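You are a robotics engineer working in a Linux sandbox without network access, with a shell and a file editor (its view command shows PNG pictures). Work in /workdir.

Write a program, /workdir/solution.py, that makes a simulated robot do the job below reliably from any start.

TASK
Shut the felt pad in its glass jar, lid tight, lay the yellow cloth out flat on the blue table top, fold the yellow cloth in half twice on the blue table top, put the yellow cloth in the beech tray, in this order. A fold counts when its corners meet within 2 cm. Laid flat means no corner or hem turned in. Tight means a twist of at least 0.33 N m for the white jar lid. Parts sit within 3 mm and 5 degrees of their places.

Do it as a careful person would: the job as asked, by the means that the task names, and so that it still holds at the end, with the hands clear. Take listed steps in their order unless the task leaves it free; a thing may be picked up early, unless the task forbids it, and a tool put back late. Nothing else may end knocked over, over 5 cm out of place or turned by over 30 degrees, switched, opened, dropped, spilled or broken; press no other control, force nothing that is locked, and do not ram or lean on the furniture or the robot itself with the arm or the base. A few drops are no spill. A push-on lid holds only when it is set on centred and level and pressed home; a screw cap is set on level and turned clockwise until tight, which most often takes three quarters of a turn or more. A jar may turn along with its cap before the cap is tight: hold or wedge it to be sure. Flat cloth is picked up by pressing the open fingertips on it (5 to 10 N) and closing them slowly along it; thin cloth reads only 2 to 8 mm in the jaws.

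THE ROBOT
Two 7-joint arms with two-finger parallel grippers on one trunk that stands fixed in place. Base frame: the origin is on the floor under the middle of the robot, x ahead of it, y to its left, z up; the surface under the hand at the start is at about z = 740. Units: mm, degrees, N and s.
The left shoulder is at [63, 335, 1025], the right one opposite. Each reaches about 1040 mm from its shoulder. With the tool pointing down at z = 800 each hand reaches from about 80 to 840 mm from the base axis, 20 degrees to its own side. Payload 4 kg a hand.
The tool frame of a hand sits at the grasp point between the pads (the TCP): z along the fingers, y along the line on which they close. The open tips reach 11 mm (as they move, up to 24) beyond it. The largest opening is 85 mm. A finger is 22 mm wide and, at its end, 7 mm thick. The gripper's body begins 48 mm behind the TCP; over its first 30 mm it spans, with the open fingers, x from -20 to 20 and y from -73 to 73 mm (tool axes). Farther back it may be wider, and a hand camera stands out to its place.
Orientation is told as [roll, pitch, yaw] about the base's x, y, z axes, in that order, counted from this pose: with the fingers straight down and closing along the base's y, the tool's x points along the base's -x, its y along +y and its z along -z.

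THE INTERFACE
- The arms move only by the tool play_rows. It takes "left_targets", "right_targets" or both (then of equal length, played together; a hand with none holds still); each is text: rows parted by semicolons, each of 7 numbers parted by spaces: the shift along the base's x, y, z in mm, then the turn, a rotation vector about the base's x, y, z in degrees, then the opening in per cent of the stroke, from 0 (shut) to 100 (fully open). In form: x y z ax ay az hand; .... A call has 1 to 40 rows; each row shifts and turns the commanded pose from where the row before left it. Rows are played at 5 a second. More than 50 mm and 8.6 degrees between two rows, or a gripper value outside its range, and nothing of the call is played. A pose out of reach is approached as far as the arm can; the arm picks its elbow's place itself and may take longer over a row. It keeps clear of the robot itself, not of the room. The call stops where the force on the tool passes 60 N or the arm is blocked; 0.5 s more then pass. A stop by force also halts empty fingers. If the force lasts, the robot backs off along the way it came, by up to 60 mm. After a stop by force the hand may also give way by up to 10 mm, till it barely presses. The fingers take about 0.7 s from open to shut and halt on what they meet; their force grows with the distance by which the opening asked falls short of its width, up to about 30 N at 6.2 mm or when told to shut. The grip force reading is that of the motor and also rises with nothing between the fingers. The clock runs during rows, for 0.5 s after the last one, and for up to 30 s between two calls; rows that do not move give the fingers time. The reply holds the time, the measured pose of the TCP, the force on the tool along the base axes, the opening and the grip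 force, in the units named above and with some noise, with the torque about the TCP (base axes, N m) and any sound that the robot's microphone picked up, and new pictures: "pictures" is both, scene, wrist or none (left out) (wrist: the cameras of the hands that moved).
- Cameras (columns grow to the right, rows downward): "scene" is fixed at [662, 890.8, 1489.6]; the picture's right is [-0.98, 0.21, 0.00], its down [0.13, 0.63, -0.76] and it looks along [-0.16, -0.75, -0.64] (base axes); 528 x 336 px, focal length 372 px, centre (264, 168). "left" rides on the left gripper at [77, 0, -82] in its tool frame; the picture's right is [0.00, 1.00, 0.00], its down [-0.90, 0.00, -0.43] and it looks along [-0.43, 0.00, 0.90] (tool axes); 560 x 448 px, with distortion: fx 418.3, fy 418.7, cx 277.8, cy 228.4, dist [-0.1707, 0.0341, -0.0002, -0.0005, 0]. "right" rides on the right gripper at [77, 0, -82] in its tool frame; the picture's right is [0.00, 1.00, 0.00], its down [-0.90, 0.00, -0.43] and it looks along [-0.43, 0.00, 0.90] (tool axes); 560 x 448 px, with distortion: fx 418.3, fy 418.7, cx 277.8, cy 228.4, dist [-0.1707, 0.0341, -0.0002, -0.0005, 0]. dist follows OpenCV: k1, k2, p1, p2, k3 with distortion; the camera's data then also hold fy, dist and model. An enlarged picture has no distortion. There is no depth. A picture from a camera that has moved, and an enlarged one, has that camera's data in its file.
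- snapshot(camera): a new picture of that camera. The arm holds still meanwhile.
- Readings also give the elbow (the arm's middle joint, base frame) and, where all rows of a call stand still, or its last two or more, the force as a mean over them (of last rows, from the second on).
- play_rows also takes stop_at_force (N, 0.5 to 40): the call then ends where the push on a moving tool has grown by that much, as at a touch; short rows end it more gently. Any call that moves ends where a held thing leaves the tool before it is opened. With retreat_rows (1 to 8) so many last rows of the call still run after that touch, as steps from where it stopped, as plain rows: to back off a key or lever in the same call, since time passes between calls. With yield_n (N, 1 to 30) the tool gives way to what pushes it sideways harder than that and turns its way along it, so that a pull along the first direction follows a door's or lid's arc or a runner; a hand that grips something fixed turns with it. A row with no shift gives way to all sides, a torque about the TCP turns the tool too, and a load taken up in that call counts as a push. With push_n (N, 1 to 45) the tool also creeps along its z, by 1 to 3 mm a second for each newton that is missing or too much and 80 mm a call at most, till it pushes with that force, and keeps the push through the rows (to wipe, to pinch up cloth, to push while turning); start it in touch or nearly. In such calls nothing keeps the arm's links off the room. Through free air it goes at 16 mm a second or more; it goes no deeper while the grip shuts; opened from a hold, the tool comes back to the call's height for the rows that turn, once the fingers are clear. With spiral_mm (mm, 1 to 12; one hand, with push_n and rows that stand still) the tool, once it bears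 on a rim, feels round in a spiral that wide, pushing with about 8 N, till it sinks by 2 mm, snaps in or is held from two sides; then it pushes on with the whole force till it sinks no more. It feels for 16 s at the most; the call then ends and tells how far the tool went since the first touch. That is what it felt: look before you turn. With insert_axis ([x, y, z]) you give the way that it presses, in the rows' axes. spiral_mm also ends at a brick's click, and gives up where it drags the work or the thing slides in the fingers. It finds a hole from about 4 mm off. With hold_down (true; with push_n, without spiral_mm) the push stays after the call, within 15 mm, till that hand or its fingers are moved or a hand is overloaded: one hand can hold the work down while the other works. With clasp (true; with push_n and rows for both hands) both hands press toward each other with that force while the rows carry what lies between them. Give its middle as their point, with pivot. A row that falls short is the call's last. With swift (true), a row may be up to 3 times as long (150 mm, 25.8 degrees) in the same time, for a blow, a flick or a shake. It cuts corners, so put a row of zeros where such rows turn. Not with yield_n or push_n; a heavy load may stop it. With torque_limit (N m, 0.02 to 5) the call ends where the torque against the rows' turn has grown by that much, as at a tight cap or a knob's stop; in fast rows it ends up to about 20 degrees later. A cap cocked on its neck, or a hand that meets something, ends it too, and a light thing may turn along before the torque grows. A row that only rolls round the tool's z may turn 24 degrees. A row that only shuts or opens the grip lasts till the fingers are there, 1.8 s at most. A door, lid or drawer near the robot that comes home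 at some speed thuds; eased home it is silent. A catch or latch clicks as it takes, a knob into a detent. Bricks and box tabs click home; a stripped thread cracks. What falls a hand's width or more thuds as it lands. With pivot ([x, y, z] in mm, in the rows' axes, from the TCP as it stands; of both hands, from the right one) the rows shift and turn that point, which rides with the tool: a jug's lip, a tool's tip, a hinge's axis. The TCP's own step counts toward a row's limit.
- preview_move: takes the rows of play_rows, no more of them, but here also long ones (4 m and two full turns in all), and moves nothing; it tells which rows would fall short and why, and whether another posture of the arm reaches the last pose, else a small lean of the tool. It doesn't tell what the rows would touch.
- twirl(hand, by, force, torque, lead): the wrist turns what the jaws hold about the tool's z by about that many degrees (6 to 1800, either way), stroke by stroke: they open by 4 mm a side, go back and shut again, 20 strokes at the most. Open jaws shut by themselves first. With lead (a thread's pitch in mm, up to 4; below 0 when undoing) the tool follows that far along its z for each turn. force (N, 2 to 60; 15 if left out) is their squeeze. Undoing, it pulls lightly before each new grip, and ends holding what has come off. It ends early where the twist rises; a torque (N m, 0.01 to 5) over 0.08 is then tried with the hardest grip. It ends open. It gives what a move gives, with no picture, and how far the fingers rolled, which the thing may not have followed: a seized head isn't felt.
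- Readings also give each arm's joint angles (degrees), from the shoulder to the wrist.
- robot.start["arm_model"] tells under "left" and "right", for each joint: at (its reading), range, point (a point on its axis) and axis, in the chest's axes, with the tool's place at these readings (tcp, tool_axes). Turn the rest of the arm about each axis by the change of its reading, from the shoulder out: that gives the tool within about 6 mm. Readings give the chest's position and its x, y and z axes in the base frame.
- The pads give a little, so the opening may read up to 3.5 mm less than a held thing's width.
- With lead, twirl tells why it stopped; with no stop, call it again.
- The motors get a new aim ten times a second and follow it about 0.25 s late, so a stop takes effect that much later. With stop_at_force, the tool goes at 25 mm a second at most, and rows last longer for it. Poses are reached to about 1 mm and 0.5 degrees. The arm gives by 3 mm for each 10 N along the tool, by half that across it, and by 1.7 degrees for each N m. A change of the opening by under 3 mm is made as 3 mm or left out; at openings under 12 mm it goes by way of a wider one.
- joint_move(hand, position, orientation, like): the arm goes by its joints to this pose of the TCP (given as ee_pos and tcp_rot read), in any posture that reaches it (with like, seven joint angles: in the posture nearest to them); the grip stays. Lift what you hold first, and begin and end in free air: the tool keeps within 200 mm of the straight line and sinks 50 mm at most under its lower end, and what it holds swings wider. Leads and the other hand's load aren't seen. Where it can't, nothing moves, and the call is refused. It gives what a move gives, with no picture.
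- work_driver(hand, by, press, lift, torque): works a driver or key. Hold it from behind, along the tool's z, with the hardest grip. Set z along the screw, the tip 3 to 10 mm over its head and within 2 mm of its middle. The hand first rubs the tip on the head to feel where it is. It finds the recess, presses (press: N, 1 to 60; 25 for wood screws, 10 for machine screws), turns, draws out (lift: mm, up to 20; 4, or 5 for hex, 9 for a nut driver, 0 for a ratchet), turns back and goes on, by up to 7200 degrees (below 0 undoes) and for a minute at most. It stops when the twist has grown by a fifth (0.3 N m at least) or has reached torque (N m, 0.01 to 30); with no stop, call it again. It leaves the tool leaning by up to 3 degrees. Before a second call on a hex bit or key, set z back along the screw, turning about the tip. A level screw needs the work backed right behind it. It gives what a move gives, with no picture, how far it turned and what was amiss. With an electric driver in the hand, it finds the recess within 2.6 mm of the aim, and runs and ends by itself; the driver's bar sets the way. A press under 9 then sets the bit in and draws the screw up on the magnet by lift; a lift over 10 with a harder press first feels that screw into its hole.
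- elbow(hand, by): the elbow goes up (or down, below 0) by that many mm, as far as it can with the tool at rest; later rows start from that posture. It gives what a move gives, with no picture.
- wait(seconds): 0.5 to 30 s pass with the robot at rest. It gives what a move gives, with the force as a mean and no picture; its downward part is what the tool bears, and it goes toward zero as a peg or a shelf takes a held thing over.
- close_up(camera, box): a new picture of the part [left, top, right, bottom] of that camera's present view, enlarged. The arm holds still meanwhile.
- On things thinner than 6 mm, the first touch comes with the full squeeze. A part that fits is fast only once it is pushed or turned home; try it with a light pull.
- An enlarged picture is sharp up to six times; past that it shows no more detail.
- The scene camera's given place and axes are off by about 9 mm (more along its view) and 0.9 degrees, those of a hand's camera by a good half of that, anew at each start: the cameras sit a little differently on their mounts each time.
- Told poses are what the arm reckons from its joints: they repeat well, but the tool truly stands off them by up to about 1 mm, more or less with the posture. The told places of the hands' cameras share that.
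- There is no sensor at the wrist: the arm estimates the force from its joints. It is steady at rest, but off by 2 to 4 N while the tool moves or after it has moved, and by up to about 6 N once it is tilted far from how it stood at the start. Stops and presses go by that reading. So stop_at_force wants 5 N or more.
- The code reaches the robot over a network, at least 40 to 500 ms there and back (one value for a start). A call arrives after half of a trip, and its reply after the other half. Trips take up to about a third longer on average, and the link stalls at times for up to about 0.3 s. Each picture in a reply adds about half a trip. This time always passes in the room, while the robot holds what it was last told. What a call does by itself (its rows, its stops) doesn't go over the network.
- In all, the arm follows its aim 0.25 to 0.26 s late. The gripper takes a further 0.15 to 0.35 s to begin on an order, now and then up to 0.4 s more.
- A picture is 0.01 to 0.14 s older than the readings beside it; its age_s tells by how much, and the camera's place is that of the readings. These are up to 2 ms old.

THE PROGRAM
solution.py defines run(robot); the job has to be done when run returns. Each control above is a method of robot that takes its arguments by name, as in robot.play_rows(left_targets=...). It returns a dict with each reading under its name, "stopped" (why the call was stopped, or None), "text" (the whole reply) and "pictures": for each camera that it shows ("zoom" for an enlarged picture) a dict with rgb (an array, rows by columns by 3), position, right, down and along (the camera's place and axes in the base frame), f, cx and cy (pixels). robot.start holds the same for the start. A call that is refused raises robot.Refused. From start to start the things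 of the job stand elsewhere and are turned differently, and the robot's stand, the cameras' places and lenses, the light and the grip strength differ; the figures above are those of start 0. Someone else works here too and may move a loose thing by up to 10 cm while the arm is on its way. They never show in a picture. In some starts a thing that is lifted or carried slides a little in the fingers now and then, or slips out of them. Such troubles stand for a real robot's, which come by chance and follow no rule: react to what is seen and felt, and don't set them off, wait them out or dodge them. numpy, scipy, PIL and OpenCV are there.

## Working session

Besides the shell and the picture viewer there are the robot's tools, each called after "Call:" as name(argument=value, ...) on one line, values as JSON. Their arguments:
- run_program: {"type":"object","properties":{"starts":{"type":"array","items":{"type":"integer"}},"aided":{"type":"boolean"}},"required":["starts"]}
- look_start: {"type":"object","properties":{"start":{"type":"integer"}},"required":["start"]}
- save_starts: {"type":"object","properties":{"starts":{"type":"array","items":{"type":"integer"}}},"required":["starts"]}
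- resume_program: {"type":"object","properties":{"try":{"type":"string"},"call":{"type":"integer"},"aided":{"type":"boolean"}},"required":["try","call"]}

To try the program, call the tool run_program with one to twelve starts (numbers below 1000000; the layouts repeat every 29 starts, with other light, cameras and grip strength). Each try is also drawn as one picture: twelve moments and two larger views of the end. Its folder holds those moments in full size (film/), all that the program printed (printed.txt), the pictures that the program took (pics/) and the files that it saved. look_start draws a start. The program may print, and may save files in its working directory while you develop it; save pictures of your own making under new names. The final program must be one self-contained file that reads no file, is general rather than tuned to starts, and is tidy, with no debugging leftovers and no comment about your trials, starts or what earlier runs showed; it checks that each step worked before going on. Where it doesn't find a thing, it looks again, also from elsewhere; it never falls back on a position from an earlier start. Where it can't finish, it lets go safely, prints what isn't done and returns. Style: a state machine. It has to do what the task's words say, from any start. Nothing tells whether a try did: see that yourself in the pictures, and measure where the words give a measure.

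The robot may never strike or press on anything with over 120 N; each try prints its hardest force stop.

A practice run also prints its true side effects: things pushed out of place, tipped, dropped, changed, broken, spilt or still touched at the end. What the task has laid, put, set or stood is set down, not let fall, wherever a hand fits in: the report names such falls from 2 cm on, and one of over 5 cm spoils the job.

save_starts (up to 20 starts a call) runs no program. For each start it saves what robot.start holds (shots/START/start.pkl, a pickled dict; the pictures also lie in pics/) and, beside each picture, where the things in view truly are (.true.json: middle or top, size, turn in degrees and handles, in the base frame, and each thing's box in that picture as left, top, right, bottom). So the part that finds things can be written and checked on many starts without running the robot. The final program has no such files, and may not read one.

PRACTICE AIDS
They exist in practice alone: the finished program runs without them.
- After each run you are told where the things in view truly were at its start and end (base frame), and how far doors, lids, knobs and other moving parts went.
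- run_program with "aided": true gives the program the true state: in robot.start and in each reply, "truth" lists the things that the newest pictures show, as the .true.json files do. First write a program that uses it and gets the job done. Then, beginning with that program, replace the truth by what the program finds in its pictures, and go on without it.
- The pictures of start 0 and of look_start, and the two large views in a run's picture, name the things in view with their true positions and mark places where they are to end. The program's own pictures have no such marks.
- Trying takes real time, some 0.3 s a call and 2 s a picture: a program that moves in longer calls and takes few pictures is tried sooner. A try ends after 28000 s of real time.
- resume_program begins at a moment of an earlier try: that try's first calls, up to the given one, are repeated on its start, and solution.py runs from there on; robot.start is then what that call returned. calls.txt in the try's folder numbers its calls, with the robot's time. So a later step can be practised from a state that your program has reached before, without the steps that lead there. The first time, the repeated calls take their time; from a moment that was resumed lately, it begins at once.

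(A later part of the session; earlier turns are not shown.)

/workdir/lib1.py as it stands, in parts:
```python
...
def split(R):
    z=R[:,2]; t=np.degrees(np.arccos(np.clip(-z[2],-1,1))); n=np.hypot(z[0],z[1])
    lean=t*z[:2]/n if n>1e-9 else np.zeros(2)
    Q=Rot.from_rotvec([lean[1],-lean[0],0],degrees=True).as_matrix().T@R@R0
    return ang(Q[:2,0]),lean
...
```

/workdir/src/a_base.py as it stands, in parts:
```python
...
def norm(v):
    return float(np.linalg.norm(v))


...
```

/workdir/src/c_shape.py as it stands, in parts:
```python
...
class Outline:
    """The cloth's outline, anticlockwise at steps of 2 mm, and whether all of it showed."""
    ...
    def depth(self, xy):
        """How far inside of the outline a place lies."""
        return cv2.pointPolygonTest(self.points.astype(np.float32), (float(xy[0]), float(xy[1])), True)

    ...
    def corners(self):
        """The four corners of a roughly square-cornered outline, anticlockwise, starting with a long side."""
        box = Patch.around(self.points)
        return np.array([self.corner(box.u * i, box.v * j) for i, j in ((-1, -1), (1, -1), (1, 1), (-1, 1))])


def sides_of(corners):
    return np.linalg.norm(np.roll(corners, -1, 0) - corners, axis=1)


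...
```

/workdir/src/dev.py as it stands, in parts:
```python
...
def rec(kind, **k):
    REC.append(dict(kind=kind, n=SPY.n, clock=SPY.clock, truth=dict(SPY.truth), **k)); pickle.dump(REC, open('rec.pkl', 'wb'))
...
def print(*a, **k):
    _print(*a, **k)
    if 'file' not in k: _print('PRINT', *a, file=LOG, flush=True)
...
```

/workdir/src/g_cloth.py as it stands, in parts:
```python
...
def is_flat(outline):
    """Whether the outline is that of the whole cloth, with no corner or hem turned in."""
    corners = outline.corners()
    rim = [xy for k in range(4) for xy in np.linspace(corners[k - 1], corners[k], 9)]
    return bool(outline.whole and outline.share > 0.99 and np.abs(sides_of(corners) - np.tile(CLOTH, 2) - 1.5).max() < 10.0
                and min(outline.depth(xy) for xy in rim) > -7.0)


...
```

View /workdir/out/m.png

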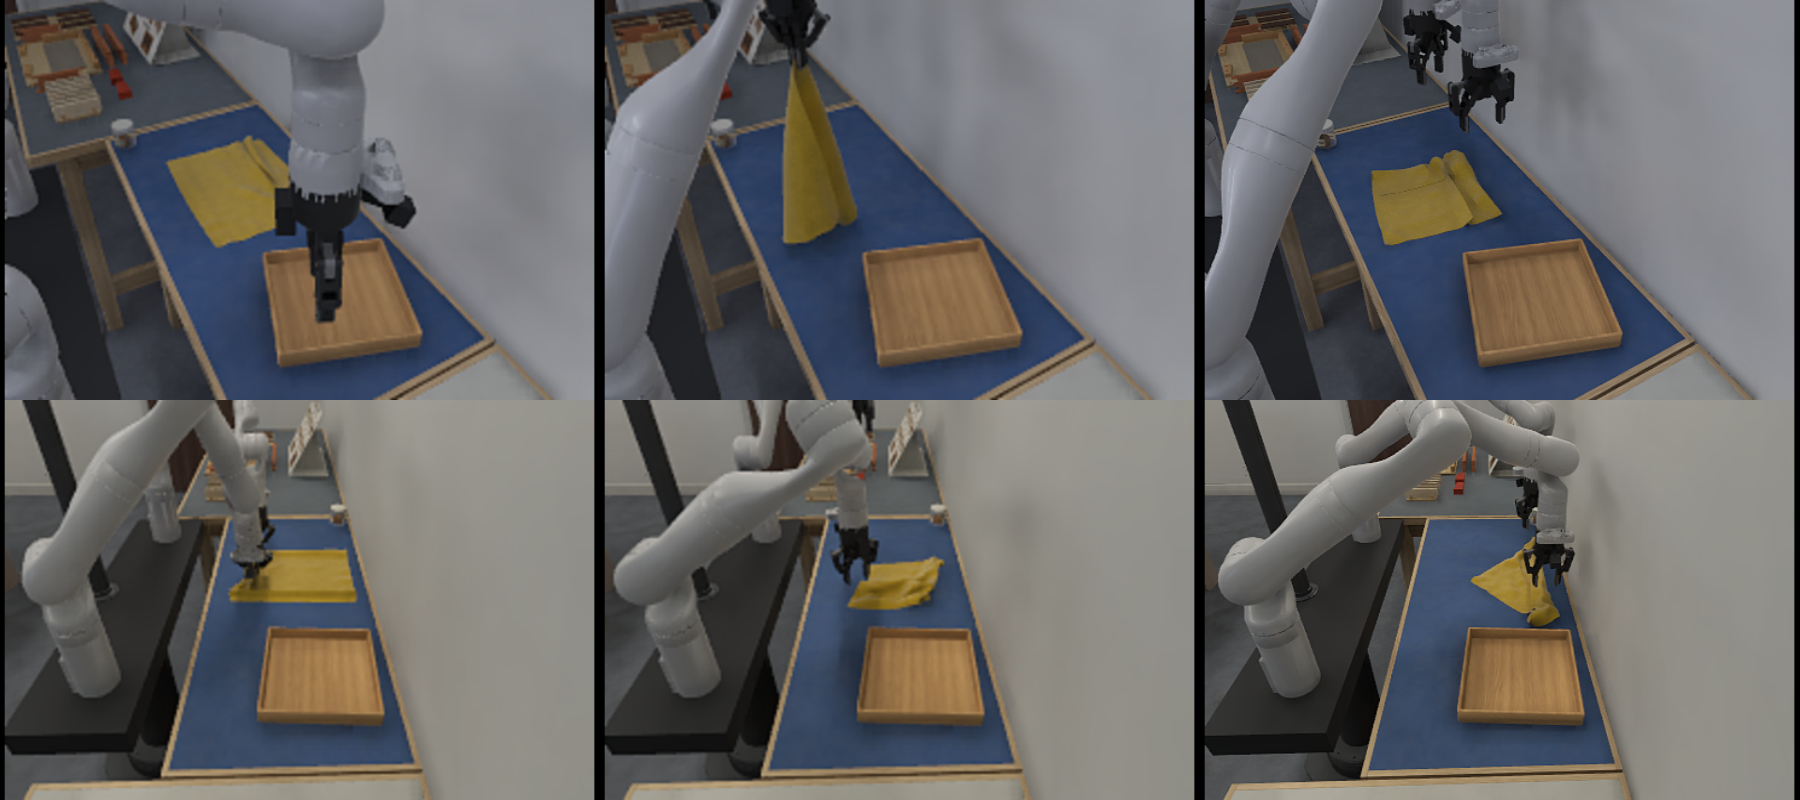

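```bash
cd /workdir; awk '/PLAN fold True/{f=1} f{print; c++} c>27{exit}' runs/074_start145/log.txt | grep -v -E "snapshot|preview" | cut -c1-240; grep -h -E "LOOK share (0.99|1.0)" runs/074*/log.txt runs/068*/log.txt | grep "flat False" | sed -E 's/q \[\[.*\]\]//' | cut -c1-170; grep -n "heading\|hold_down" src/f_jar.py | cut -c1-170; grep -h -E "now (hung|landed|shut)" runs/074_start1{47,50,46,51}/log.txt | cut -c1-200
```

```text
  PLAN fold True span 331->0.0 cost 107 turn 95 way 90 edge [-128 -214] l[-21 185] cl-5 tilt24 r[ -50 -144] cl-5 tilt24
[499] 1002.2s 34r travel<set_on  |l [794.7  32.  832.5] h175 l[24 -2] F[-0.2  0.7 -0.1] Mz-0.13 gap 50.5/0 |r [463.2  61.6 833.3] h-5 l[24 -2] F[-0.7 -1.8  1.1] Mz0.41 gap 50.5/0
[500] 1003.2s 2r set_on<pinch  |l [794.3  33.3 776.4] h175 l[24 -2] F[-0.7  0.  -0.1] Mz0.16 gap 50.5/0 |r [464.5  63.6 776.1] h-5 l[24 -2] F[ 1.  -2.   0.6] Mz0.4 gap 50.5/0
[501] 1005.5s 9r press<gather {'push_n': 8.0} |l [794.9  32.9 763.6] h175 l[24 -2] F[-3.   0.5  7.5] Mz0.09 gap 50.8/1 |r [465.   63.8 763.7] h-5 l[24 -2] F[ 0.4 -2.2  8.7] Mz0.39 gap 50.8/1
[502] 1008.1s 8r gather<pinch {'push_n': 9.0} |l [796.   33.  766.6] h175 l[25 -2] F[-1.8 -0.1  8.6] Mz0.03 gap 13.6/2 |r [464.1  65.7 767. ] h-5 l[24 -1] F[ 1.  -0.5  8.3] Mz0.31 gap 12.5/1
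[503] 1014.7s 6r clamp<pinch  |l [795.   33.2 766.7] h175 l[24 -2] F[-0.6  0.1  4.7] Mz-0.09 gap 6.4/7 |r [463.8  63.9 766.8] h-5 l[24 -2] F[ 1.7 -0.9  2.6] Mz0.36 gap 2.9/8
[504] 1016.6s 4r squeeze<clamp  |l [794.2  32.7 767.1] h175 l[24 -2] F[-1.5  0.7  4.3] Mz-0.07 gap 2.3/25 |r [463.2  63.1 767.6] h-5 l[24 -2] F[ 1.5 -1.2  0.1] Mz0.31 gap 2.3/25
[505] 1020.8s 18r follow<lay_down  |l [501.9 171.6 992.2] h-90 l[0 0] F[-0.7 -1.1 -0.5] Mz-0.13 gap 2.3/24 |r [ 501.9 -159.7  994.5] h90 l[0 0] F[0.5 0.3 0.1] Mz0.01 gap 2.3/25
[506] 1022.5s 6r follow<lay_down  |l [349.4 315.4 994.8] h-90 l[0 0] F[-1.2 -2.  -1. ] Mz-0.2 gap 2.3/25 |r [346.9 -16.  996. ] h90 l[0 0] F[0.5 0.9 0.9] Mz0.11 gap 2.3/25
[507] 1023.9s wait lay_down<fold {'seconds': 0.8}
   now hung l 2.3/25 r 2.3/25 open 0.1 top 991.0 q [[335, -39, 814], [343, 312, 803], [325, 305, 810], [333, -40, 808]] sides [351, 20, 345, 6] diag 344,352
[509] 1028.3s 18r follow<lay_down  |l [549.7 315.  792.9] h-91 l[-36   0] F[-1.5 -1.7 -0.7] Mz-0.27 gap 2.3/24 |r [548.6 -26.5 795.1] h90 l[-36  24] F[0.3 2.5 0.2] Mz-0.1 gap 2.3/25
[510] 1029.4s 3r follow<lay_down  |l [568.6 314.9 769. ] h-90 l[-36   0] F[-1.2 -2.2 -0.9] Mz-0.14 gap 2.3/25 |r [567.3 -26.7 770.9] h90 l[-36  24] F[-0.2  2.6  0.6] Mz-0.02 gap 2.3/25
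   now landed l 2.3/25 r 2.3/25 open 0.48 top 766.0 q [[430, -35, 742], [390, 290, 741], [394, 315, 751], [384, -36, 741]] sides [327, 27, 351, 46] diag 351,326
[512] 1033.0s 13r slip_off<lay_down  |l [588.6 314.8 860.1] h-90 l[-36   0] F[-1.2 -0.3 -2.3] Mz0.03 gap 24.4/0 |r [588.9 -47.  863. ] h90 l[-36  24] F[-0.1  2.1 -0.6] Mz-0.03 gap 23.5/0
      ! left hand out of reach, approached as far as the arm can: row 13 (row 13: joint 6 at its end (1 is at the shoulder); short by 6.0 mm and 0.0 degrees)
STATE second_fold n=512 t=1033.0 real=1812
[513] PREVIEW travel<look left : row 1 (row 1: joint 6 at its end (1 is at the shoulder); short by 9.0 mm and 0.0 degrees)
[514] PREVIEW retire<travel left : row 1 (row 1: joint 6 at its end (1 is at the shoulder); short by 9.0 mm and 0.0 degrees)
[515] PREVIEW <lambda><retire left : row 1 (row 1: joint 6 at its end (1 is at the shoulder); short by 9.0 mm and 0.0 degrees)
[518] 1037.7s 19r retire<travel  |r [ 416.1 -502.4 1059.8] h-25 l[0 0] F[ 0.9  0.1 -0.4] Mz-0.02 gap 85.3/0
[519] PREVIEW retire<travel left : row 1 (row 1: joint 6 at its end (1 is at the shoulder); short by 6.0 mm and 0.0 degrees)
[520] 1042.9s joint_move swing<retire  |l [ 416.7  499.4 1059.8] h25 l[0 0] F[-0.3  0.  -1. ] Mz-0.15 gap 24.4/0
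[522] 1045.9s 12r travel<look {'pictures': 'wrist'} |l [ 380.4  187.3 1245.7] h-25 l[ 25 -12] F[-0.6  0.1  0. ] Mz0.11 gap 85.3/0
[523] Nones close_up enlarged<look_at_cloth {'camera': 'left', 'box': [118, 56, 435, 312]}
  LOOK share 0.493 whole True flat False sides [360. 183. 353. 186.] miss 18 TRUE open 0.48 top 760.0 q [[430, -35, 743], [390, 290, 741], [394, 315, 750], [384, -36, 741]] sides [327, 26, 351, 46] diag 351,326
  LOOK share 0.990 whole True flat False sides [376. 354. 354. 354.] miss None TRUE open 0.98 top 756.0  sides [352, 371, 354, 354] diag 507,505
  LOOK share 0.994 whole True flat False sides [370. 356. 368. 353.] miss None TRUE open 0.98 top 751.0  sides [348, 368, 353, 365] diag 515,499
  LOOK share 0.990 whole True flat False sides [374. 355. 371. 346.] miss None TRUE open 0.99 top 750.0  sides [342, 374, 355, 369] diag 506,513
  LOOK share 0.999 whole True flat False sides [376. 339. 371. 357.] miss None TRUE open 0.99 top 752.0  sides [336, 368, 351, 372] diag 497,512
  LOOK share 1.000 whole True flat False sides [371. 351. 370. 355.] miss None TRUE open 0.99 top 752.0  sides [350, 368, 349, 365] diag 511,502
  LOOK share 0.997 whole True flat False sides [377. 339. 376. 357.] miss None TRUE open 0.99 top 760.0  sides [354, 375, 337, 372] diag 506,511
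  LOOK share 1.014 whole True flat False sides [373. 359. 373. 355.] miss None TRUE open 0.99 top 748.0  sides [353, 374, 356, 372] diag 516,514
  LOOK share 1.000 whole True flat False sides [371. 350. 370. 358.] miss None TRUE open 0.98 top 749.0  sides [354, 368, 349, 367] diag 507,510
  LOOK share 0.995 whole True flat False sides [364. 356. 374. 344.] miss None TRUE open 0.98 top 757.0  sides [345, 348, 354, 371] diag 511,491
  LOOK share 1.001 whole True flat False sides [375. 353. 375. 355.] miss None TRUE open 0.98 top 754.0  sides [352, 369, 351, 370] diag 509,512
  LOOK share 1.002 whole True flat False sides [375. 358. 351. 360.] miss None TRUE open 0.97 top 759.0  sides [338, 375, 355, 326] diag 468,516
  LOOK share 0.998 whole True flat False sides [372. 345. 376. 346.] miss None TRUE open 0.99 top 760.0  sides [335, 360, 340, 367] diag 507,485
  LOOK share 1.011 whole True flat False sides [376. 353. 378. 354.] miss None TRUE open 1.0 top 753.0  sides [354, 373, 336, 362] diag 512,497
  LOOK share 1.005 whole True flat False sides [373. 352. 376. 352.] miss None TRUE open 1.0 top 748.0  sides [351, 368, 346, 372] diag 508,510
  LOOK share 0.996 whole True flat False sides [378. 349. 374. 347.] miss None TRUE open 0.97 top 761.0  sides [348, 368, 341, 368] diag 517,490
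  LOOK share 1.003 whole True flat False sides [379. 357. 376. 349.] miss None TRUE open 0.98 top 753.0  sides [354, 370, 346, 372] diag 516,504
  LOOK share 1.000 whole True flat False sides [376. 356. 370. 353.] miss None TRUE open 1.0 top 760.0  sides [354, 371, 343, 374] diag 508,511
  LOOK share 0.999 whole True flat False sides [371. 351. 373. 353.] miss None TRUE open 1.0 top 751.0  sides [348, 370, 352, 373] diag 515,505
  LOOK share 1.002 whole True flat False sides [362. 358. 373. 354.] miss None TRUE open 0.99 top 753.0  sides [350, 358, 355, 372] diag 505,511
  LOOK share 1.003 whole True flat False sides [363. 359. 373. 354.] miss None TRUE open 0.99 top 753.0  sides [350, 358, 355, 372] diag 505,511
  LOOK share 1.023 whole True flat False sides [377. 357. 370. 359.] miss None TRUE open 1.0 top 748.0  sides [357, 374, 355, 368] diag 514,515
  LOOK share 0.996 whole True flat False sides [376. 347. 365. 356.] miss None TRUE open 0.98 top 749.0  sides [356, 375, 341, 367] diag 518,499
  LOOK share 0.992 whole True flat False sides [373. 341. 376. 353.] miss None TRUE open 0.98 top 753.0  sides [353, 370, 337, 372] diag 516,498
64:            heading = azimuth(side, xy) + spin(side, start) + part * (spin(side, goal) - spin(side, start))
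65:            steps.append(Step(Pose(at(xy, start.p[2] + lift), heading, turned(start.lean, heading - start.heading)), speed=150.0))
72:        goal = self.grips(disc, xy, (held.lean @ ray(held.heading),))
99:        tilt = pose.lean @ ray(pose.heading)
121:            heading = way + off
122:            hold = Pose(at(xy - 6.0 * ray(heading), TOP + 32.0), heading, ray(heading) * 71.0)
123:            turns = [Pose(at(xy, ON_LID), heading + k) for k in (-24.0, 0.0, 24.0)]
198:            stopped = arms.play({side: [Step(replace(pose, heading=pose.heading - turn))]}, push_n=10.0, torque_limit=0.45)
215:            arms.go({side: cell.top.way(side, arms.pose(side), over.shifted(at(-40.0 * ray(over.heading), 0.0))) + [Step(rows=2)]})
235:        first, last = (replace(on_lid, heading=on_lid.heading + turn) for turn in (22.0, -22.0))
244:            firm = firm + 1 if "torque" in stopped and abs(wrap(arms.pose(side).heading - first.heading)) < 14.0 else 0
   now hung l 1.9/41 r 2.2/41 open 0.15 top 973.0 q [[886, 229, 806], [890, 218, 799], [890, -151, 798], [898, -146, 809]] sides [13, 369, 14, 375] diag 380,364
   now landed l 1.9/40 r 2.2/41 open 0.51 top 761.0 q [[709, 229, 745], [708, 225, 744], [709, -152, 741], [705, -148, 748]] sides [4, 377, 9, 377] diag 381,373
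   now shut l 3.7/41 r 2.2/41 open 0.43 top 777.0 q [[725, 185, 750], [716, 196, 744], [704, -126, 741], [706, -114, 747]] sides [15, 322, 13, 299] diag 311,310
   now shut l 4.1/41 r 4.1/40 open 0.39 top 788.0 q [[725, 196, 747], [711, 214, 744], [713, -82, 741], [718, -60, 748]] sides [23, 296, 23, 256] diag 278,274
   now hung l 3.7/41 r 4.1/41 open 0.07 top 992.0 q [[749, 285, 836], [730, 283, 811], [729, 248, 804], [731, 246, 826]] sides [31, 35, 22, 44] diag 52,39
   now landed l 3.7/40 r 4.1/41 open 0.24 top 779.0 q [[748, 69, 743], [734, 87, 743], [732, 90, 741], [713, 33, 741]] sides [22, 4, 60, 50] diag 26,57
   now hung l 2.4/28 r 2.4/28 open 0.09 top 989.0 q [[367, 275, 802], [342, -69, 802], [340, -72, 801], [339, 276, 804]] sides [344, 3, 348, 28] diag 348,345
   now landed l 2.4/28 r 2.4/28 open 0.49 top 769.0 q [[381, 277, 741], [383, -79, 741], [381, -76, 745], [385, 274, 746]] sides [356, 5, 350, 7] diag 353,353
   now shut l 6.8/20 r 5.1/18 open 0.42 top 777.0 q [[389, 247, 741], [382, -43, 741], [381, -40, 745], [393, 244, 746]] sides [290, 5, 284, 7] diag 287,287
   now hung l 6.5/19 r 4.9/18 open 0.08 top 970.0 q [[503, 402, 810], [509, 400, 804], [511, 397, 808], [504, 429, 818]] sides [8, 5, 34, 28] diag 9,32
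   now landed l 6.5/19 r 5.1/18 open 0.24 top 777.0 q [[504, 232, 742], [509, 229, 741], [504, 214, 741], [508, 229, 748]] sides [5, 15, 17, 7] diag 18,7
   now shut l 85.3/0 r 3.5/28 open 0.24 top 766.0 q [[504, 232, 742], [508, 233, 741], [503, 218, 741], [509, 226, 749]] sides [4, 15, 12, 10] diag 14,10
   now hung l 2.4/39 r 2.4/39 open 0.1 top 991.0 q [[387, 162, 803], [387, -184, 802], [392, -192, 809], [389, 161, 805]] sides [346, 11, 353, 3] diag 354,345
   now landed l 2.4/39 r 2.4/38 open 0.5 top 766.0 q [[435, 166, 743], [431, -188, 744], [437, -192, 741], [433, 164, 741]] sides [354, 7, 356, 3] diag 358,352
   now shut l 4.0/39 r 3.5/39 open 0.41 top 777.0 q [[435, 128, 745], [437, -153, 742], [447, -164, 741], [436, 130, 741]] sides [281, 14, 294, 4] diag 292,283
   now shut l 4.0/39 r 3.3/39 open 0.39 top 784.0 q [[440, 141, 744], [442, -121, 742], [456, -134, 741], [440, 142, 741]] sides [262, 19, 276, 3] diag 275,263
   now shut l 4.0/39 r 3.3/39 open 0.35 top 795.0 q [[438, 141, 744], [443, -85, 742], [454, -99, 741], [439, 144, 741]] sides [226, 17, 243, 4] diag 240,229
   now shut l 14.1/38 r 6.4/17 open 0.34 top 784.0 q [[433, 155, 743], [445, -62, 742], [456, -77, 741], [434, 161, 741]] sides [217, 18, 239, 6] diag 233,223
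   now shut l 14.7/36 r 13.2/37 open 0.3 top 783.0 q [[434, 162, 743], [442, -25, 742], [453, -41, 741], [439, 180, 741]] sides [187, 19, 221, 18] diag 203,205
   now shut l 12.1/35 r 7.9/34 open 0.27 top 787.0 q [[432, 174, 743], [443, 6, 743], [451, -8, 741], [435, 191, 741]] sides [168, 16, 199, 17] diag 183,185
   now hung l 2.2/37 r 2.2/37 open 0.07 top 991.0 q [[389, 178, 802], [384, -178, 802], [374, -179, 803], [382, 176, 803]] sides [356, 10, 355, 7] diag 357,354
   now landed l 2.2/37 r 2.2/36 open 0.5 top 764.0 q [[424, 177, 741], [422, -180, 741], [422, -179, 743], [425, 176, 743]] sides [357, 2, 355, 2] diag 356,356
   now shut l 7.0/32 r 6.3/29 open 0.41 top 762.0 q [[421, 135, 741], [432, -151, 741], [431, -150, 742], [422, 133, 743]] sides [286, 1, 283, 3] diag 285,284
   now shut l 5.2/36 r 8.1/24 open 0.37 top 779.0 q [[424, 152, 741], [426, -92, 741], [427, -94, 742], [426, 150, 743]] sides [244, 2, 244, 3] diag 246,242
   now shut l 4.8/37 r 3.0/37 open 0.29 top 795.0 q [[448, 156, 741], [442, -59, 741], [444, -62, 742], [453, 156, 743]] sides [215, 3, 218, 5] diag 218,215
   now shut l 10.4/31 r 1.5/37 open 0.25 top 786.0 q [[466, 163, 741], [454, -26, 741], [460, -40, 741], [470, 166, 743]] sides [189, 15, 206, 5] diag 203,192
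   now shut l 6.7/17 r 3.0/37 open 0.21 top 793.0 q [[480, 178, 741], [462, 12, 741], [468, -7, 741], [483, 179, 744]] sides [166, 19, 186, 4] diag 185,168
```

```bash
cd /workdir && cat > tools/fl.py <<'E'
exec(open('/workdir/tools/v0.py').read())
rows=[]
for d in sorted(glob.glob('/workdir/runs/0[5-9]*')):
    if not os.path.exists(d+'/rec.pkl'): continue
    for r in pickle.load(open(f'{d}/rec.pkl','rb')):
        if r['kind']=='look' and not r.get('size'):
            O=Outline(r['points'])
            if O.share>0.978:
                c=O.corners(); q=np.array(r['truth']['yellow cloth']['own_corners']); s=sides_of(c)
                cd=min(O.depth(x) for x in c); rim=min(O.depth(xy) for k in range(4) for xy in np.linspace(c[k-1],c[k],9)[1:-1])
                off=max(np.linalg.norm(q[:,:2]-x,axis=1).min() for x in c); ts=np.sort(sides_of(q[:,:2])); 
                rows.append((O.share,f"{d.split('/')[-1][:3]}/{d.split('start')[1]:>3} n{r['n']:3d} {O.share:.3f} F{int(is_flat(O))} ds{(s-[376,355,376,355]).round().astype(int).tolist()} cd{cd:.0f} rim{rim:.0f} | off{off:.0f} in{max(O.depth(x) for x in q):.0f} z{q[:,2].max()-741:.0f} o{r['truth']['yellow cloth']['lies_open']}"))
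for _,l in sorted(rows): print(l)
E
python tools/fl.py
```

```text
Traceback (most recent call last):
  File "/workdir/tools/fl.py", line 12, in <module>
    rows.append((O.share,f"{d.split('/')[-1][:3]}/{d.split('start')[1]:>3} n{r['n']:3d} {O.share:.3f} F{int(is_flat(O))} ds{(s-[376,355,376,355]).round().astype(int).tolist()} cd{cd:.0f} rim{rim:.0f} | off{off:.0f} in{max(O.depth(x) for x in q):.0f} z{q[:,2].max()-741:.0f} o{r['truth']['yellow cloth']['lies_open']}"))
                                                                                                            ^^^^^^^
NameError: name 'is_flat' is not defined
```

```bash
cd /workdir && sed -i "1s/.*/import sys; sys.argv=['x']; exec(open('\/workdir\/tools\/fake.py').read().split(\"if __name__\")[0]); import glob,os,pickle/" tools/fl.py && python tools/fl.py
```

```text
068/138 n326 0.979 F0 ds[-30, 2, -4, -1] cd-6 rim-12 | off8 in-1 z4 o0.97
074/161 n454 0.979 F0 ds[-22, -5, -2, 2] cd-6 rim-7 | off5 in1 z6 o0.97
068/138 n323 0.980 F0 ds[-29, 2, -4, 0] cd-7 rim-11 | off9 in-0 z4 o0.97
074/148 n266 0.981 F0 ds[-15, -5, -10, -7] cd-8 rim-1 | off6 in-2 z0 o0.97
068/118 n462 0.982 F0 ds[3, -23, -15, 0] cd-12 rim-7 | off15 in2 z12 o0.97
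068/118 n350 0.984 F0 ds[3, -23, -19, 1] cd-11 rim-4 | off20 in4 z10 o0.97
062/101 n209 0.985 F0 ds[-6, -1, -2, -12] cd-11 rim-12 | off17 in5 z15 o0.98
074/145 n219 0.985 F0 ds[-1, -8, -6, -10] cd-6 rim-6 | off7 in4 z12 o0.98
068/118 n230 0.985 F0 ds[-15, 0, 0, -16] cd-12 rim-2 | off18 in3 z13 o0.96
068/140 n272 0.986 F0 ds[-6, -9, -3, -17] cd-6 rim-2 | off4 in-2 z2 o0.98
068/118 n217 0.988 F0 ds[-21, 2, 0, -17] cd-18 rim-3 | off22 in-0 z15 o0.97
068/126 n298 0.989 F0 ds[-2, -34, 5, -5] cd-9 rim-4 | off45 in23 z2 o0.98
074/145 n272 0.990 F0 ds[0, -1, -22, -1] cd-5 rim-4 | off4 in1 z5 o0.98
074/153 n197 0.990 F0 ds[-2, 0, -5, -9] cd-6 rim-8 | off4 in-2 z0 o0.99
074/147 n518 0.991 F1 ds[-3, -14, -2, -1] cd-4 rim-6 | off3 in-1 z4 o0.98
062/102 n150 0.992 F0 ds[-5, 0, -8, -3] cd-17 rim-4 | off29 in11 z0 o0.98
068/140 n196 0.992 F0 ds[-3, -14, 0, -2] cd-8 rim-5 | off7 in-1 z3 o0.98
074/151 n337 0.994 F0 ds[-6, 1, -8, -2] cd-8 rim-7 | off11 in0 z2 o0.98
062/ 98 n144 0.994 F1 ds[-4, -6, -2, -7] cd-5 rim-3 | off7 in3 z14 o0.98
068/126 n243 0.995 F0 ds[-12, 1, -2, -11] cd-9 rim-4 | off12 in-2 z0 o0.98
074/150 n218 0.995 F1 ds[-4, -10, 1, -2] cd-5 rim-5 | off5 in-1 z3 o0.99
062/ 95 n162 0.995 F1 ds[0, -1, -6, -8] cd-5 rim-3 | off5 in-1 z1 o0.99
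068/122 n198 0.995 F1 ds[-6, -5, -3, -1] cd-4 rim-4 | off4 in-1 z1 o0.99
062/355 n229 0.996 F1 ds[-2, -6, -1, -10] cd-5 rim-3 | off3 in-2 z0 o0.98
068/135 n186 0.996 F0 ds[2, -6, -2, -8] cd-12 rim-3 | off12 in1 z20 o0.97
068/138 n436 0.996 F0 ds[0, -8, -11, 1] cd-4 rim-4 | off5 in-0 z4 o0.98
062/ 92 n208 0.997 F1 ds[-5, -3, -8, 1] cd-7 rim-3 | off6 in-1 z6 o1.0
062/ 87 n158 0.997 F1 ds[-3, -5, -4, -3] cd-6 rim-3 | off5 in-0 z0 o0.99
062/ 88 n158 0.997 F1 ds[-2, -8, 0, -10] cd-4 rim-2 | off3 in-1 z4 o0.99
068/119 n296 0.997 F0 ds[1, -16, 0, 2] cd-5 rim-14 | off4 in-1 z0 o0.99
068/127 n315 0.998 F0 ds[-4, -10, 0, -9] cd-10 rim-3 | off13 in3 z19 o0.99
074/154 n240 0.998 F1 ds[-2, -6, -1, -1] cd-5 rim-2 | off7 in2 z2 o1.0
074/156 n180 0.999 F0 ds[0, -16, -5, 2] cd-7 rim-1 | off7 in-0 z0 o0.99
074/148 n279 0.999 F1 ds[-3, -4, -8, 0] cd-5 rim-3 | off2 in-3 z0 o0.99
068/136 n181 0.999 F0 ds[-5, -4, -3, -2] cd-7 rim-5 | off6 in-1 z2 o1.0
068/122 n185 1.000 F0 ds[-5, -5, -6, 3] cd-7 rim-5 | off7 in-0 z1 o0.98
074/146 n244 1.000 F1 ds[2, -2, -3, -5] cd-5 rim-4 | off5 in-1 z1 o0.99
074/161 n284 1.000 F0 ds[-5, -4, -6, 0] cd-9 rim-4 | off4 in1 z6 o0.99
068/135 n351 1.000 F0 ds[0, 1, -6, -2] cd-8 rim-16 | off8 in4 z12 o1.0
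068/119 n442 1.000 F1 ds[-5, -5, 3, -5] cd-7 rim-2 | off6 in-1 z0 o0.98
068/120 n305 1.000 F1 ds[-6, 0, -3, -1] cd-6 rim-5 | off4 in-1 z2 o0.99
062/102 n173 1.001 F0 ds[-1, -4, -5, 1] cd-17 rim-3 | off30 in12 z0 o0.99
068/126 n256 1.001 F0 ds[-1, -2, -1, 0] cd-5 rim-16 | off4 in0 z0 o0.98
074/161 n467 1.002 F1 ds[-2, -6, -2, 1] cd-5 rim-4 | off6 in2 z6 o1.0
062/101 n232 1.002 F1 ds[-4, -4, -2, -5] cd-4 rim-4 | off7 in3 z15 o0.99
068/138 n297 1.002 F0 ds[-14, 3, -3, -1] cd-6 rim-9 | off4 in-1 z5 o0.99
068/126 n415 1.002 F0 ds[-1, 3, -25, 5] cd-10 rim-3 | off32 in18 z0 o0.97
068/138 n300 1.003 F0 ds[-13, 4, -3, -1] cd-6 rim-9 | off5 in-1 z5 o0.99
068/140 n219 1.003 F1 ds[0, -9, -3, 0] cd-4 rim-3 | off3 in-2 z1 o1.0
074/145 n494 1.003 F1 ds[-1, -2, -6, -1] cd-5 rim-6 | off10 in3 z17 o0.99
068/135 n209 1.003 F0 ds[3, 2, 0, -6] cd-9 rim-8 | off9 in-1 z12 o0.98
068/132 n410 1.005 F0 ds[-3, -3, 0, -3] cd-7 rim-2 | off6 in-2 z0 o1.0
068/132 n424 1.006 F1 ds[-5, -2, 1, -2] cd-5 rim-3 | off5 in-1 z1 o0.99
068/120 n409 1.006 F1 ds[-2, -1, -3, -2] cd-5 rim-4 | off4 in0 z11 o0.99
062/105 n403 1.007 F0 ds[3, -10, -3, 2] cd-9 rim-9 | off6 in-0 z9 o1.0
068/127 n338 1.007 F1 ds[-1, -1, 1, -8] cd-4 rim-2 | off6 in3 z19 o0.99
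068/136 n196 1.007 F1 ds[0, 1, -1, -3] cd-6 rim-4 | off4 in-1 z2 o1.0
062/102 n203 1.010 F1 ds[-3, 0, -6, 2] cd-6 rim-3 | off9 in-1 z2 o1.0
062/112 n238 1.010 F1 ds[-8, -4, -2, 1] cd-5 rim-1 | off4 in-1 z0 o0.98
062/105 n441 1.010 F1 ds[-5, 1, -1, -2] cd-5 rim-4 | off5 in0 z9 o0.98
068/132 n380 1.011 F0 ds[0, -2, 2, -1] cd-24 rim-2 | off22 in-2 z0 o1.0
068/135 n365 1.014 F1 ds[0, -1, -1, 2] cd-4 rim-5 | off5 in3 z12 o1.0
068/120 n262 1.014 F0 ds[-3, 4, -3, 0] cd-4 rim-3 | off2 in-2 z2 o0.99
062/105 n416 1.018 F1 ds[5, -2, -2, -2] cd-5 rim-4 | off5 in0 z11 o1.0
074/151 n350 1.019 F1 ds[3, 3, -2, 0] cd-4 rim-4 | off6 in3 z5 o1.0
068/138 n403 1.023 F0 ds[1, 2, -6, 4] cd-4 rim-3 | off4 in2 z6 o1.0
```

```bash
cd /workdir && awk '/STATE unfold/{f=1} f{print; c++} c>42{exit}' runs/074_start145/log.txt | grep -v -E "snapshot|preview|travel|retire|release|let_go" | cut -c1-230; for r in 068_start120 068_start140 068_start132; do awk '/STATE unfold/{f=1} /STATE flatten/{if(f)g=1; f=0} f{print} g&&/LOOK/{print; g=0}' runs/$r/log.txt | grep -E "PLAN|clamp|follow|LOOK|stretch" | sed -E 's/\[[-0-9. ]+\] h[-0-9]+ l\[[- 0-9]+\] F\[[-0-9. ]+\] Mz[-0-9.]+//g' | cut -c1-170; done; sed -n 55,70p src/f_jar.py
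```

```text
STATE unfold n=524 t=1045.9 real=1826
  VARIANT A
  PLAN fold False span 319->378.0 cost 166 turn 91 whole way 0 edge [-238  -25] l[-287 -163] cl89 tilt0 r[  31 -168] cl89 tilt0
[530] 1057.1s 2r set_on<pinch  |l [430.2 298.8 774.9] h-91 l[0 0] F[-0.4  1.2 -0.1] Mz-0.1 gap 42.3/0 |r [424.3 -20.7 774.8] h-91 l[0 0] F[ 0.  -0.5  0.1] Mz0.16 gap 42.3/0
[531] 1059.9s 9r press<gather {'push_n': 8.0} |l [431.2 298.5 764.5] h-91 l[0 0] F[-1.3  0.6  7.7] Mz0.08 gap 42.3/2 |r [425.9 -20.5 764.2] h-91 l[1 0] F[ 0.9 -1.1  8.6] Mz0.24 gap 43.5/2
[532] 1062.1s 8r gather<pinch {'push_n': 9.0} |l [444.5 298.2 766.5] h-91 l[0 0] F[-2.9 -1.7  8.3] Mz0.0 gap 13.6/0 |r [438.4 -20.2 766.9] h-91 l[0 0] F[-1.1 -0.4  9. ] Mz0.09 gap 12.5/1
[533] 1068.7s 6r clamp<pinch  |l [443.8 298.3 768.1] h-91 l[0 0] F[-0.4 -0.5  0.4] Mz0.05 gap 3.5/25 |r [437.6 -20.9 767.4] h-91 l[0 0] F[0.8 1.  1. ] Mz0.08 gap 2.3/25
[534] 1069.8s 3r follow<pinch  |l [443.8 298.4 803.2] h-91 l[0 0] F[-0.8 -0.3 -0.1] Mz-0.13 gap 3.5/25 |r [438.4 -21.1 802.4] h-91 l[0 0] F[-0.1  0.6 -1.1] Mz0.0 gap 2.3/25
[535] 1071.0s 3r follow<pinch  |l [444.4 298.1 767.5] h-91 l[0 0] F[-0.2 -1.2 -0.1] Mz-0.09 gap 3.5/25 |r [436.5 -20.8 767.8] h-91 l[0 0] F[ 0.6 -0.1  0.4] Mz0.19 gap 2.3/25
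PRINT unfold: the fingers caught more than the top layer
STATE unfold n=540 t=1080.3 real=1900
[543] Nones close_up enlarged<look_at_cloth {'camera': 'left', 'box': [116, 55, 427, 312]}
  LOOK share 0.482 whole True flat False sides [359. 183. 359. 174.] miss 31 TRUE open 0.48 top 759.0 q [[426, -33, 744], [399, 273, 741], [389, 316, 747], [394, -34, 741]] sides [307, 44, 350, 32] diag 350,307
[544] Nones close_up _look<unfold {'camera': 'left', 'box': [116, 55, 428, 312]}
  VARIANT B
  PLAN fold False span 315->378.0 cost 166 turn 89 whole way 0 edge [-238  -25] l[-286 -163] cl91 tilt0 r[  28 -159] cl91 tilt0
[550] 1095.3s 2r set_on<pinch  |l [433.6 297.2 775.3] h-90 l[0 0] F[-0.8  0.8  0.2] Mz-0.04 gap 35.1/0 |r [435.9 -18.  775.3] h-90 l[0 0] F[ 1.  -0.6  0.9] Mz0.01 gap 35.1/0
[551] 1098.8s 9r press<gather {'push_n': 8.0} |l [433.6 296.5 765.1] h-90 l[1 0] F[-2.3 -0.2  7.8] Mz-0.08 gap 34.5/1 |r [437.6 -17.  765.3] h-90 l[1 0] F[ 0.8 -1.9  7.1] Mz0.22 gap 36.0/1
[552] 1101.5s 8r gather<pinch {'push_n': 9.0} |l [443.2 296.6 766.6] h-89 l[0 0] F[-1.5 -0.3  9.1] Mz-0.09 gap 14.5/2 |r [446.6 -15.5 766.9] h-90 l[1 0] F[-2.  -0.9 10.3] Mz-0.01 gap 13.9/1
[553] 1108.6s 6r clamp<pinch  |l [443.3 296.4 767.5] h-90 l[0 0] F[-0.5 -0.2  1.1] Mz-0.11 gap 9.9/22 |r [446.5 -16.8 768.3] h-90 l[0 0] F[0.1 0.9 2.6] Mz-0.06 gap 2.3/25
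[554] 1109.7s 3r follow<pinch  |l [442.9 297.  802.8] h-90 l[0 0] F[-1.2  0.8 -0.4] Mz-0.2 gap 9.9/22 |r [446.2 -17.5 801.8] h-90 l[0 0] F[ 0.5  0.4 -1.5] Mz-0.08 gap 2.3/25
[555] 1110.9s 3r follow<pinch  |l [443.6 294.2 769.1] h-90 l[0 0] F[-1.3 -1.   1. ] Mz-0.1 gap 2.3/3 |r [446.  -16.4 768.6] h-90 l[0 0] F[0.7 1.1 1.3] Mz0.07 gap 2.3/25
PRINT unfold: the fingers caught more than the top layer
STATE unfold n=560 t=1120.1 real=1988
ENOUGH
END 1120.1 real 1988
  PLAN fold False span 298->378.0 cost 198 turn -85 whole way -180 edge [ 22 -16] l[   8 -153] cl116 tilt24 r[-287 -126] cl86 tilt0
[336] 813.9s 6r clamp<pinch  |l  gap 2.4/39 |r  gap 4.0/38
[337] Nones snapshot PEEKAT<clamp {'camera': 'left'}
[338] Nones snapshot PEEKAT<clamp {'camera': 'right'}
[339] 818.0s 16r follow<lay_down  |l  gap 2.0/39 |r  gap 4.0/39
[340] 819.5s 4r follow<stretch  |l  gap 2.0/39 |r  gap 4.0/39
[341] 820.6s 11r stretch<lay_down {'stop_at_force': 5.0} |l  gap 2.0/38 |r  gap 4.0/39
[344] 829.9s 40r follow<lay_down  |l  gap 2.0/40 |r  gap 4.0/39
[345] 834.3s 19r follow<lay_down  |l  gap 2.0/39 |r  gap 4.0/39
[346] 836.6s 8r follow<lay_down  |l  gap 2.0/39 |r  gap 4.0/39
[350] 842.4s 17r follow<lay_down  |l  gap 2.0/39 |r  gap 3.6/39
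[351] 847.5s 10r follow<lay_down  |l  gap 2.0/39 |r  gap 3.6/39
  LOOK share 0.582 whole True flat False sides [341. 259. 302. 182.] miss None TRUE open 0.58 top 775.0 q [[856, -349, 741], [614, -121, 741], [506, -446, 746], [805, -41
  PLAN fold False span 295->378.0 cost 199 turn -88 whole way -180 edge [ 22 -16] l[  12 -152] cl119 tilt24 r[-283 -143] cl89 tilt0
[439] 1034.5s 6r clamp<pinch  |l  gap 2.4/38 |r  gap 2.8/10
[440] 1036.3s 4r squeeze<clamp  |r  gap 2.4/39
[441] Nones snapshot PEEKAT<clamp {'camera': 'left'}
[442] Nones snapshot PEEKAT<clamp {'camera': 'right'}
[443] 1040.9s 18r follow<lay_down  |l  gap 2.4/38 |r  gap 2.4/39
[444] 1042.3s 4r follow<stretch  |l  gap 2.4/39 |r  gap 2.4/39
[445] 1043.7s 11r stretch<lay_down {'stop_at_force': 5.0} |l  gap 2.4/39 |r  gap 2.4/39
[448] 1053.2s 40r follow<lay_down  |l  gap 2.4/38 |r  gap 2.4/38
[449] 1057.6s 19r follow<lay_down  |l  gap 2.4/38 |r  gap 2.4/39
[450] 1059.8s 8r follow<lay_down  |l  gap 2.4/39 |r  gap 2.4/39
[454] 1065.9s 17r follow<lay_down  |l  gap 2.4/39 |r  gap 2.4/39
[455] 1068.5s 10r follow<lay_down  |l  gap 2.4/39 |r  gap 2.4/39
  LOOK share 0.977 whole True flat False sides [354. 353. 365. 351.] miss None TRUE open 0.97 top 755.0 q [[323, -341, 741], [564, -597, 741], [831, -362, 741], [600, -12
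  PLAN fold False span 319->378.0 cost 270 turn 84 whole way 0 edge [-324    0] l[   3 -127] cl95 tilt0 r[-313 -161] cl65 tilt48
[249] 644.3s 6r clamp<pinch  |l  gap 2.3/36 |r  gap 10.1/35
[250] Nones snapshot PEEKAT<clamp {'camera': 'left'}
[251] Nones snapshot PEEKAT<clamp {'camera': 'right'}
[252] 649.6s 17r follow<lay_down  |l  gap 2.3/37 |r  gap 3.2/10
[253] 650.8s 2r follow<stretch  |l  gap 2.3/37 |r  gap 3.2/10
[254] 652.4s 8r stretch<lay_down {'stop_at_force': 5.0} |l  gap 2.3/37 |r  gap 3.2/10
[257] 662.1s 40r follow<lay_down  |l  gap 2.3/36 |r  gap 3.2/10
[258] 666.1s 15r follow<lay_down  |l  gap 2.3/37 |r  gap 3.2/10
[259] 668.9s 9r follow<lay_down  |l  gap 2.3/37 |r  gap 3.2/10
[263] 675.4s 15r follow<lay_down  |l  gap 2.3/37 |r  gap 3.2/10
[264] 678.8s 9r follow<lay_down  |l  gap 2.3/37 |r  gap 3.2/11
  LOOK share 0.986 whole True flat False sides [370. 346. 373. 338.] miss None TRUE open 0.98 top 752.0 q [[766, 529, 741], [551, 802, 742], [262, 567, 741], [471, 307, 7
  PLAN fold False span 308->378.0 cost 274 turn 87 whole way 0 edge [-277  -20] l[  24 -147] cl90 tilt0 r[-282 -162] cl45 tilt48
[455] 1140.1s 6r clamp<pinch  |l  gap 2.9/6 |r  gap 2.9/5
[456] 1142.1s 4r squeeze<clamp  |l  gap 2.5/42 |r  gap 2.1/42
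[457] Nones snapshot PEEKAT<clamp {'camera': 'left'}
[458] Nones snapshot PEEKAT<clamp {'camera': 'right'}
[459] 1147.5s 18r follow<lay_down  |l  gap 2.5/41 |r  gap 2.1/41
[460] 1148.7s 2r follow<stretch  |l  gap 2.5/42 |r  gap 2.1/42
[461] 1150.2s 9r stretch<lay_down {'stop_at_force': 5.0} |l  gap 2.5/42 |r  gap 2.1/41
[464] 1160.4s 40r follow<lay_down  |l  gap 2.5/42 |r  gap 2.1/42
[465] 1164.2s 14r follow<lay_down  |l  gap 2.5/42 |r  gap 2.1/42
[466] 1167.3s 10r follow<lay_down  |l  gap 2.5/42 |r  gap 2.1/42
[470] 1175.0s 18r follow<lay_down  |l  gap 2.5/42 |r  gap 2.1/42
[471] 1177.6s 9r follow<lay_down  |l  gap 2.5/41 |r  gap 2.1/42

    def carry(self, disc, goal, pictures="none"):
        """Takes the held thing to the goal, no higher than it has to be."""
        side, start = self.hand, self.arms.pose(self.hand)
        parts = np.linspace(0.0, 1.0, 2 + int(norm(goal.p[:2] - start.p[:2]) / 22.0))
        points = start.p[:2] + parts[:, None] * (goal.p[:2] - start.p[:2])
        lifts = ndimage.maximum_filter1d(self.heights(disc, points), 3)
        steps = []
        for part, xy, lift in zip(parts, points, lifts):
            heading = azimuth(side, xy) + spin(side, start) + part * (spin(side, goal) - spin(side, start))
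            steps.append(Step(Pose(at(xy, start.p[2] + lift), heading, turned(start.lean, heading - start.heading)), speed=150.0))
        self.arms.go({side: steps + [Step(goal, speed=150.0), Step(rows=2)]}, pictures=pictures)
        self.check_hold(disc)

    def set_down(self, disc, xy):
        """Carries the held thing to xy and stands it on the top."""
```

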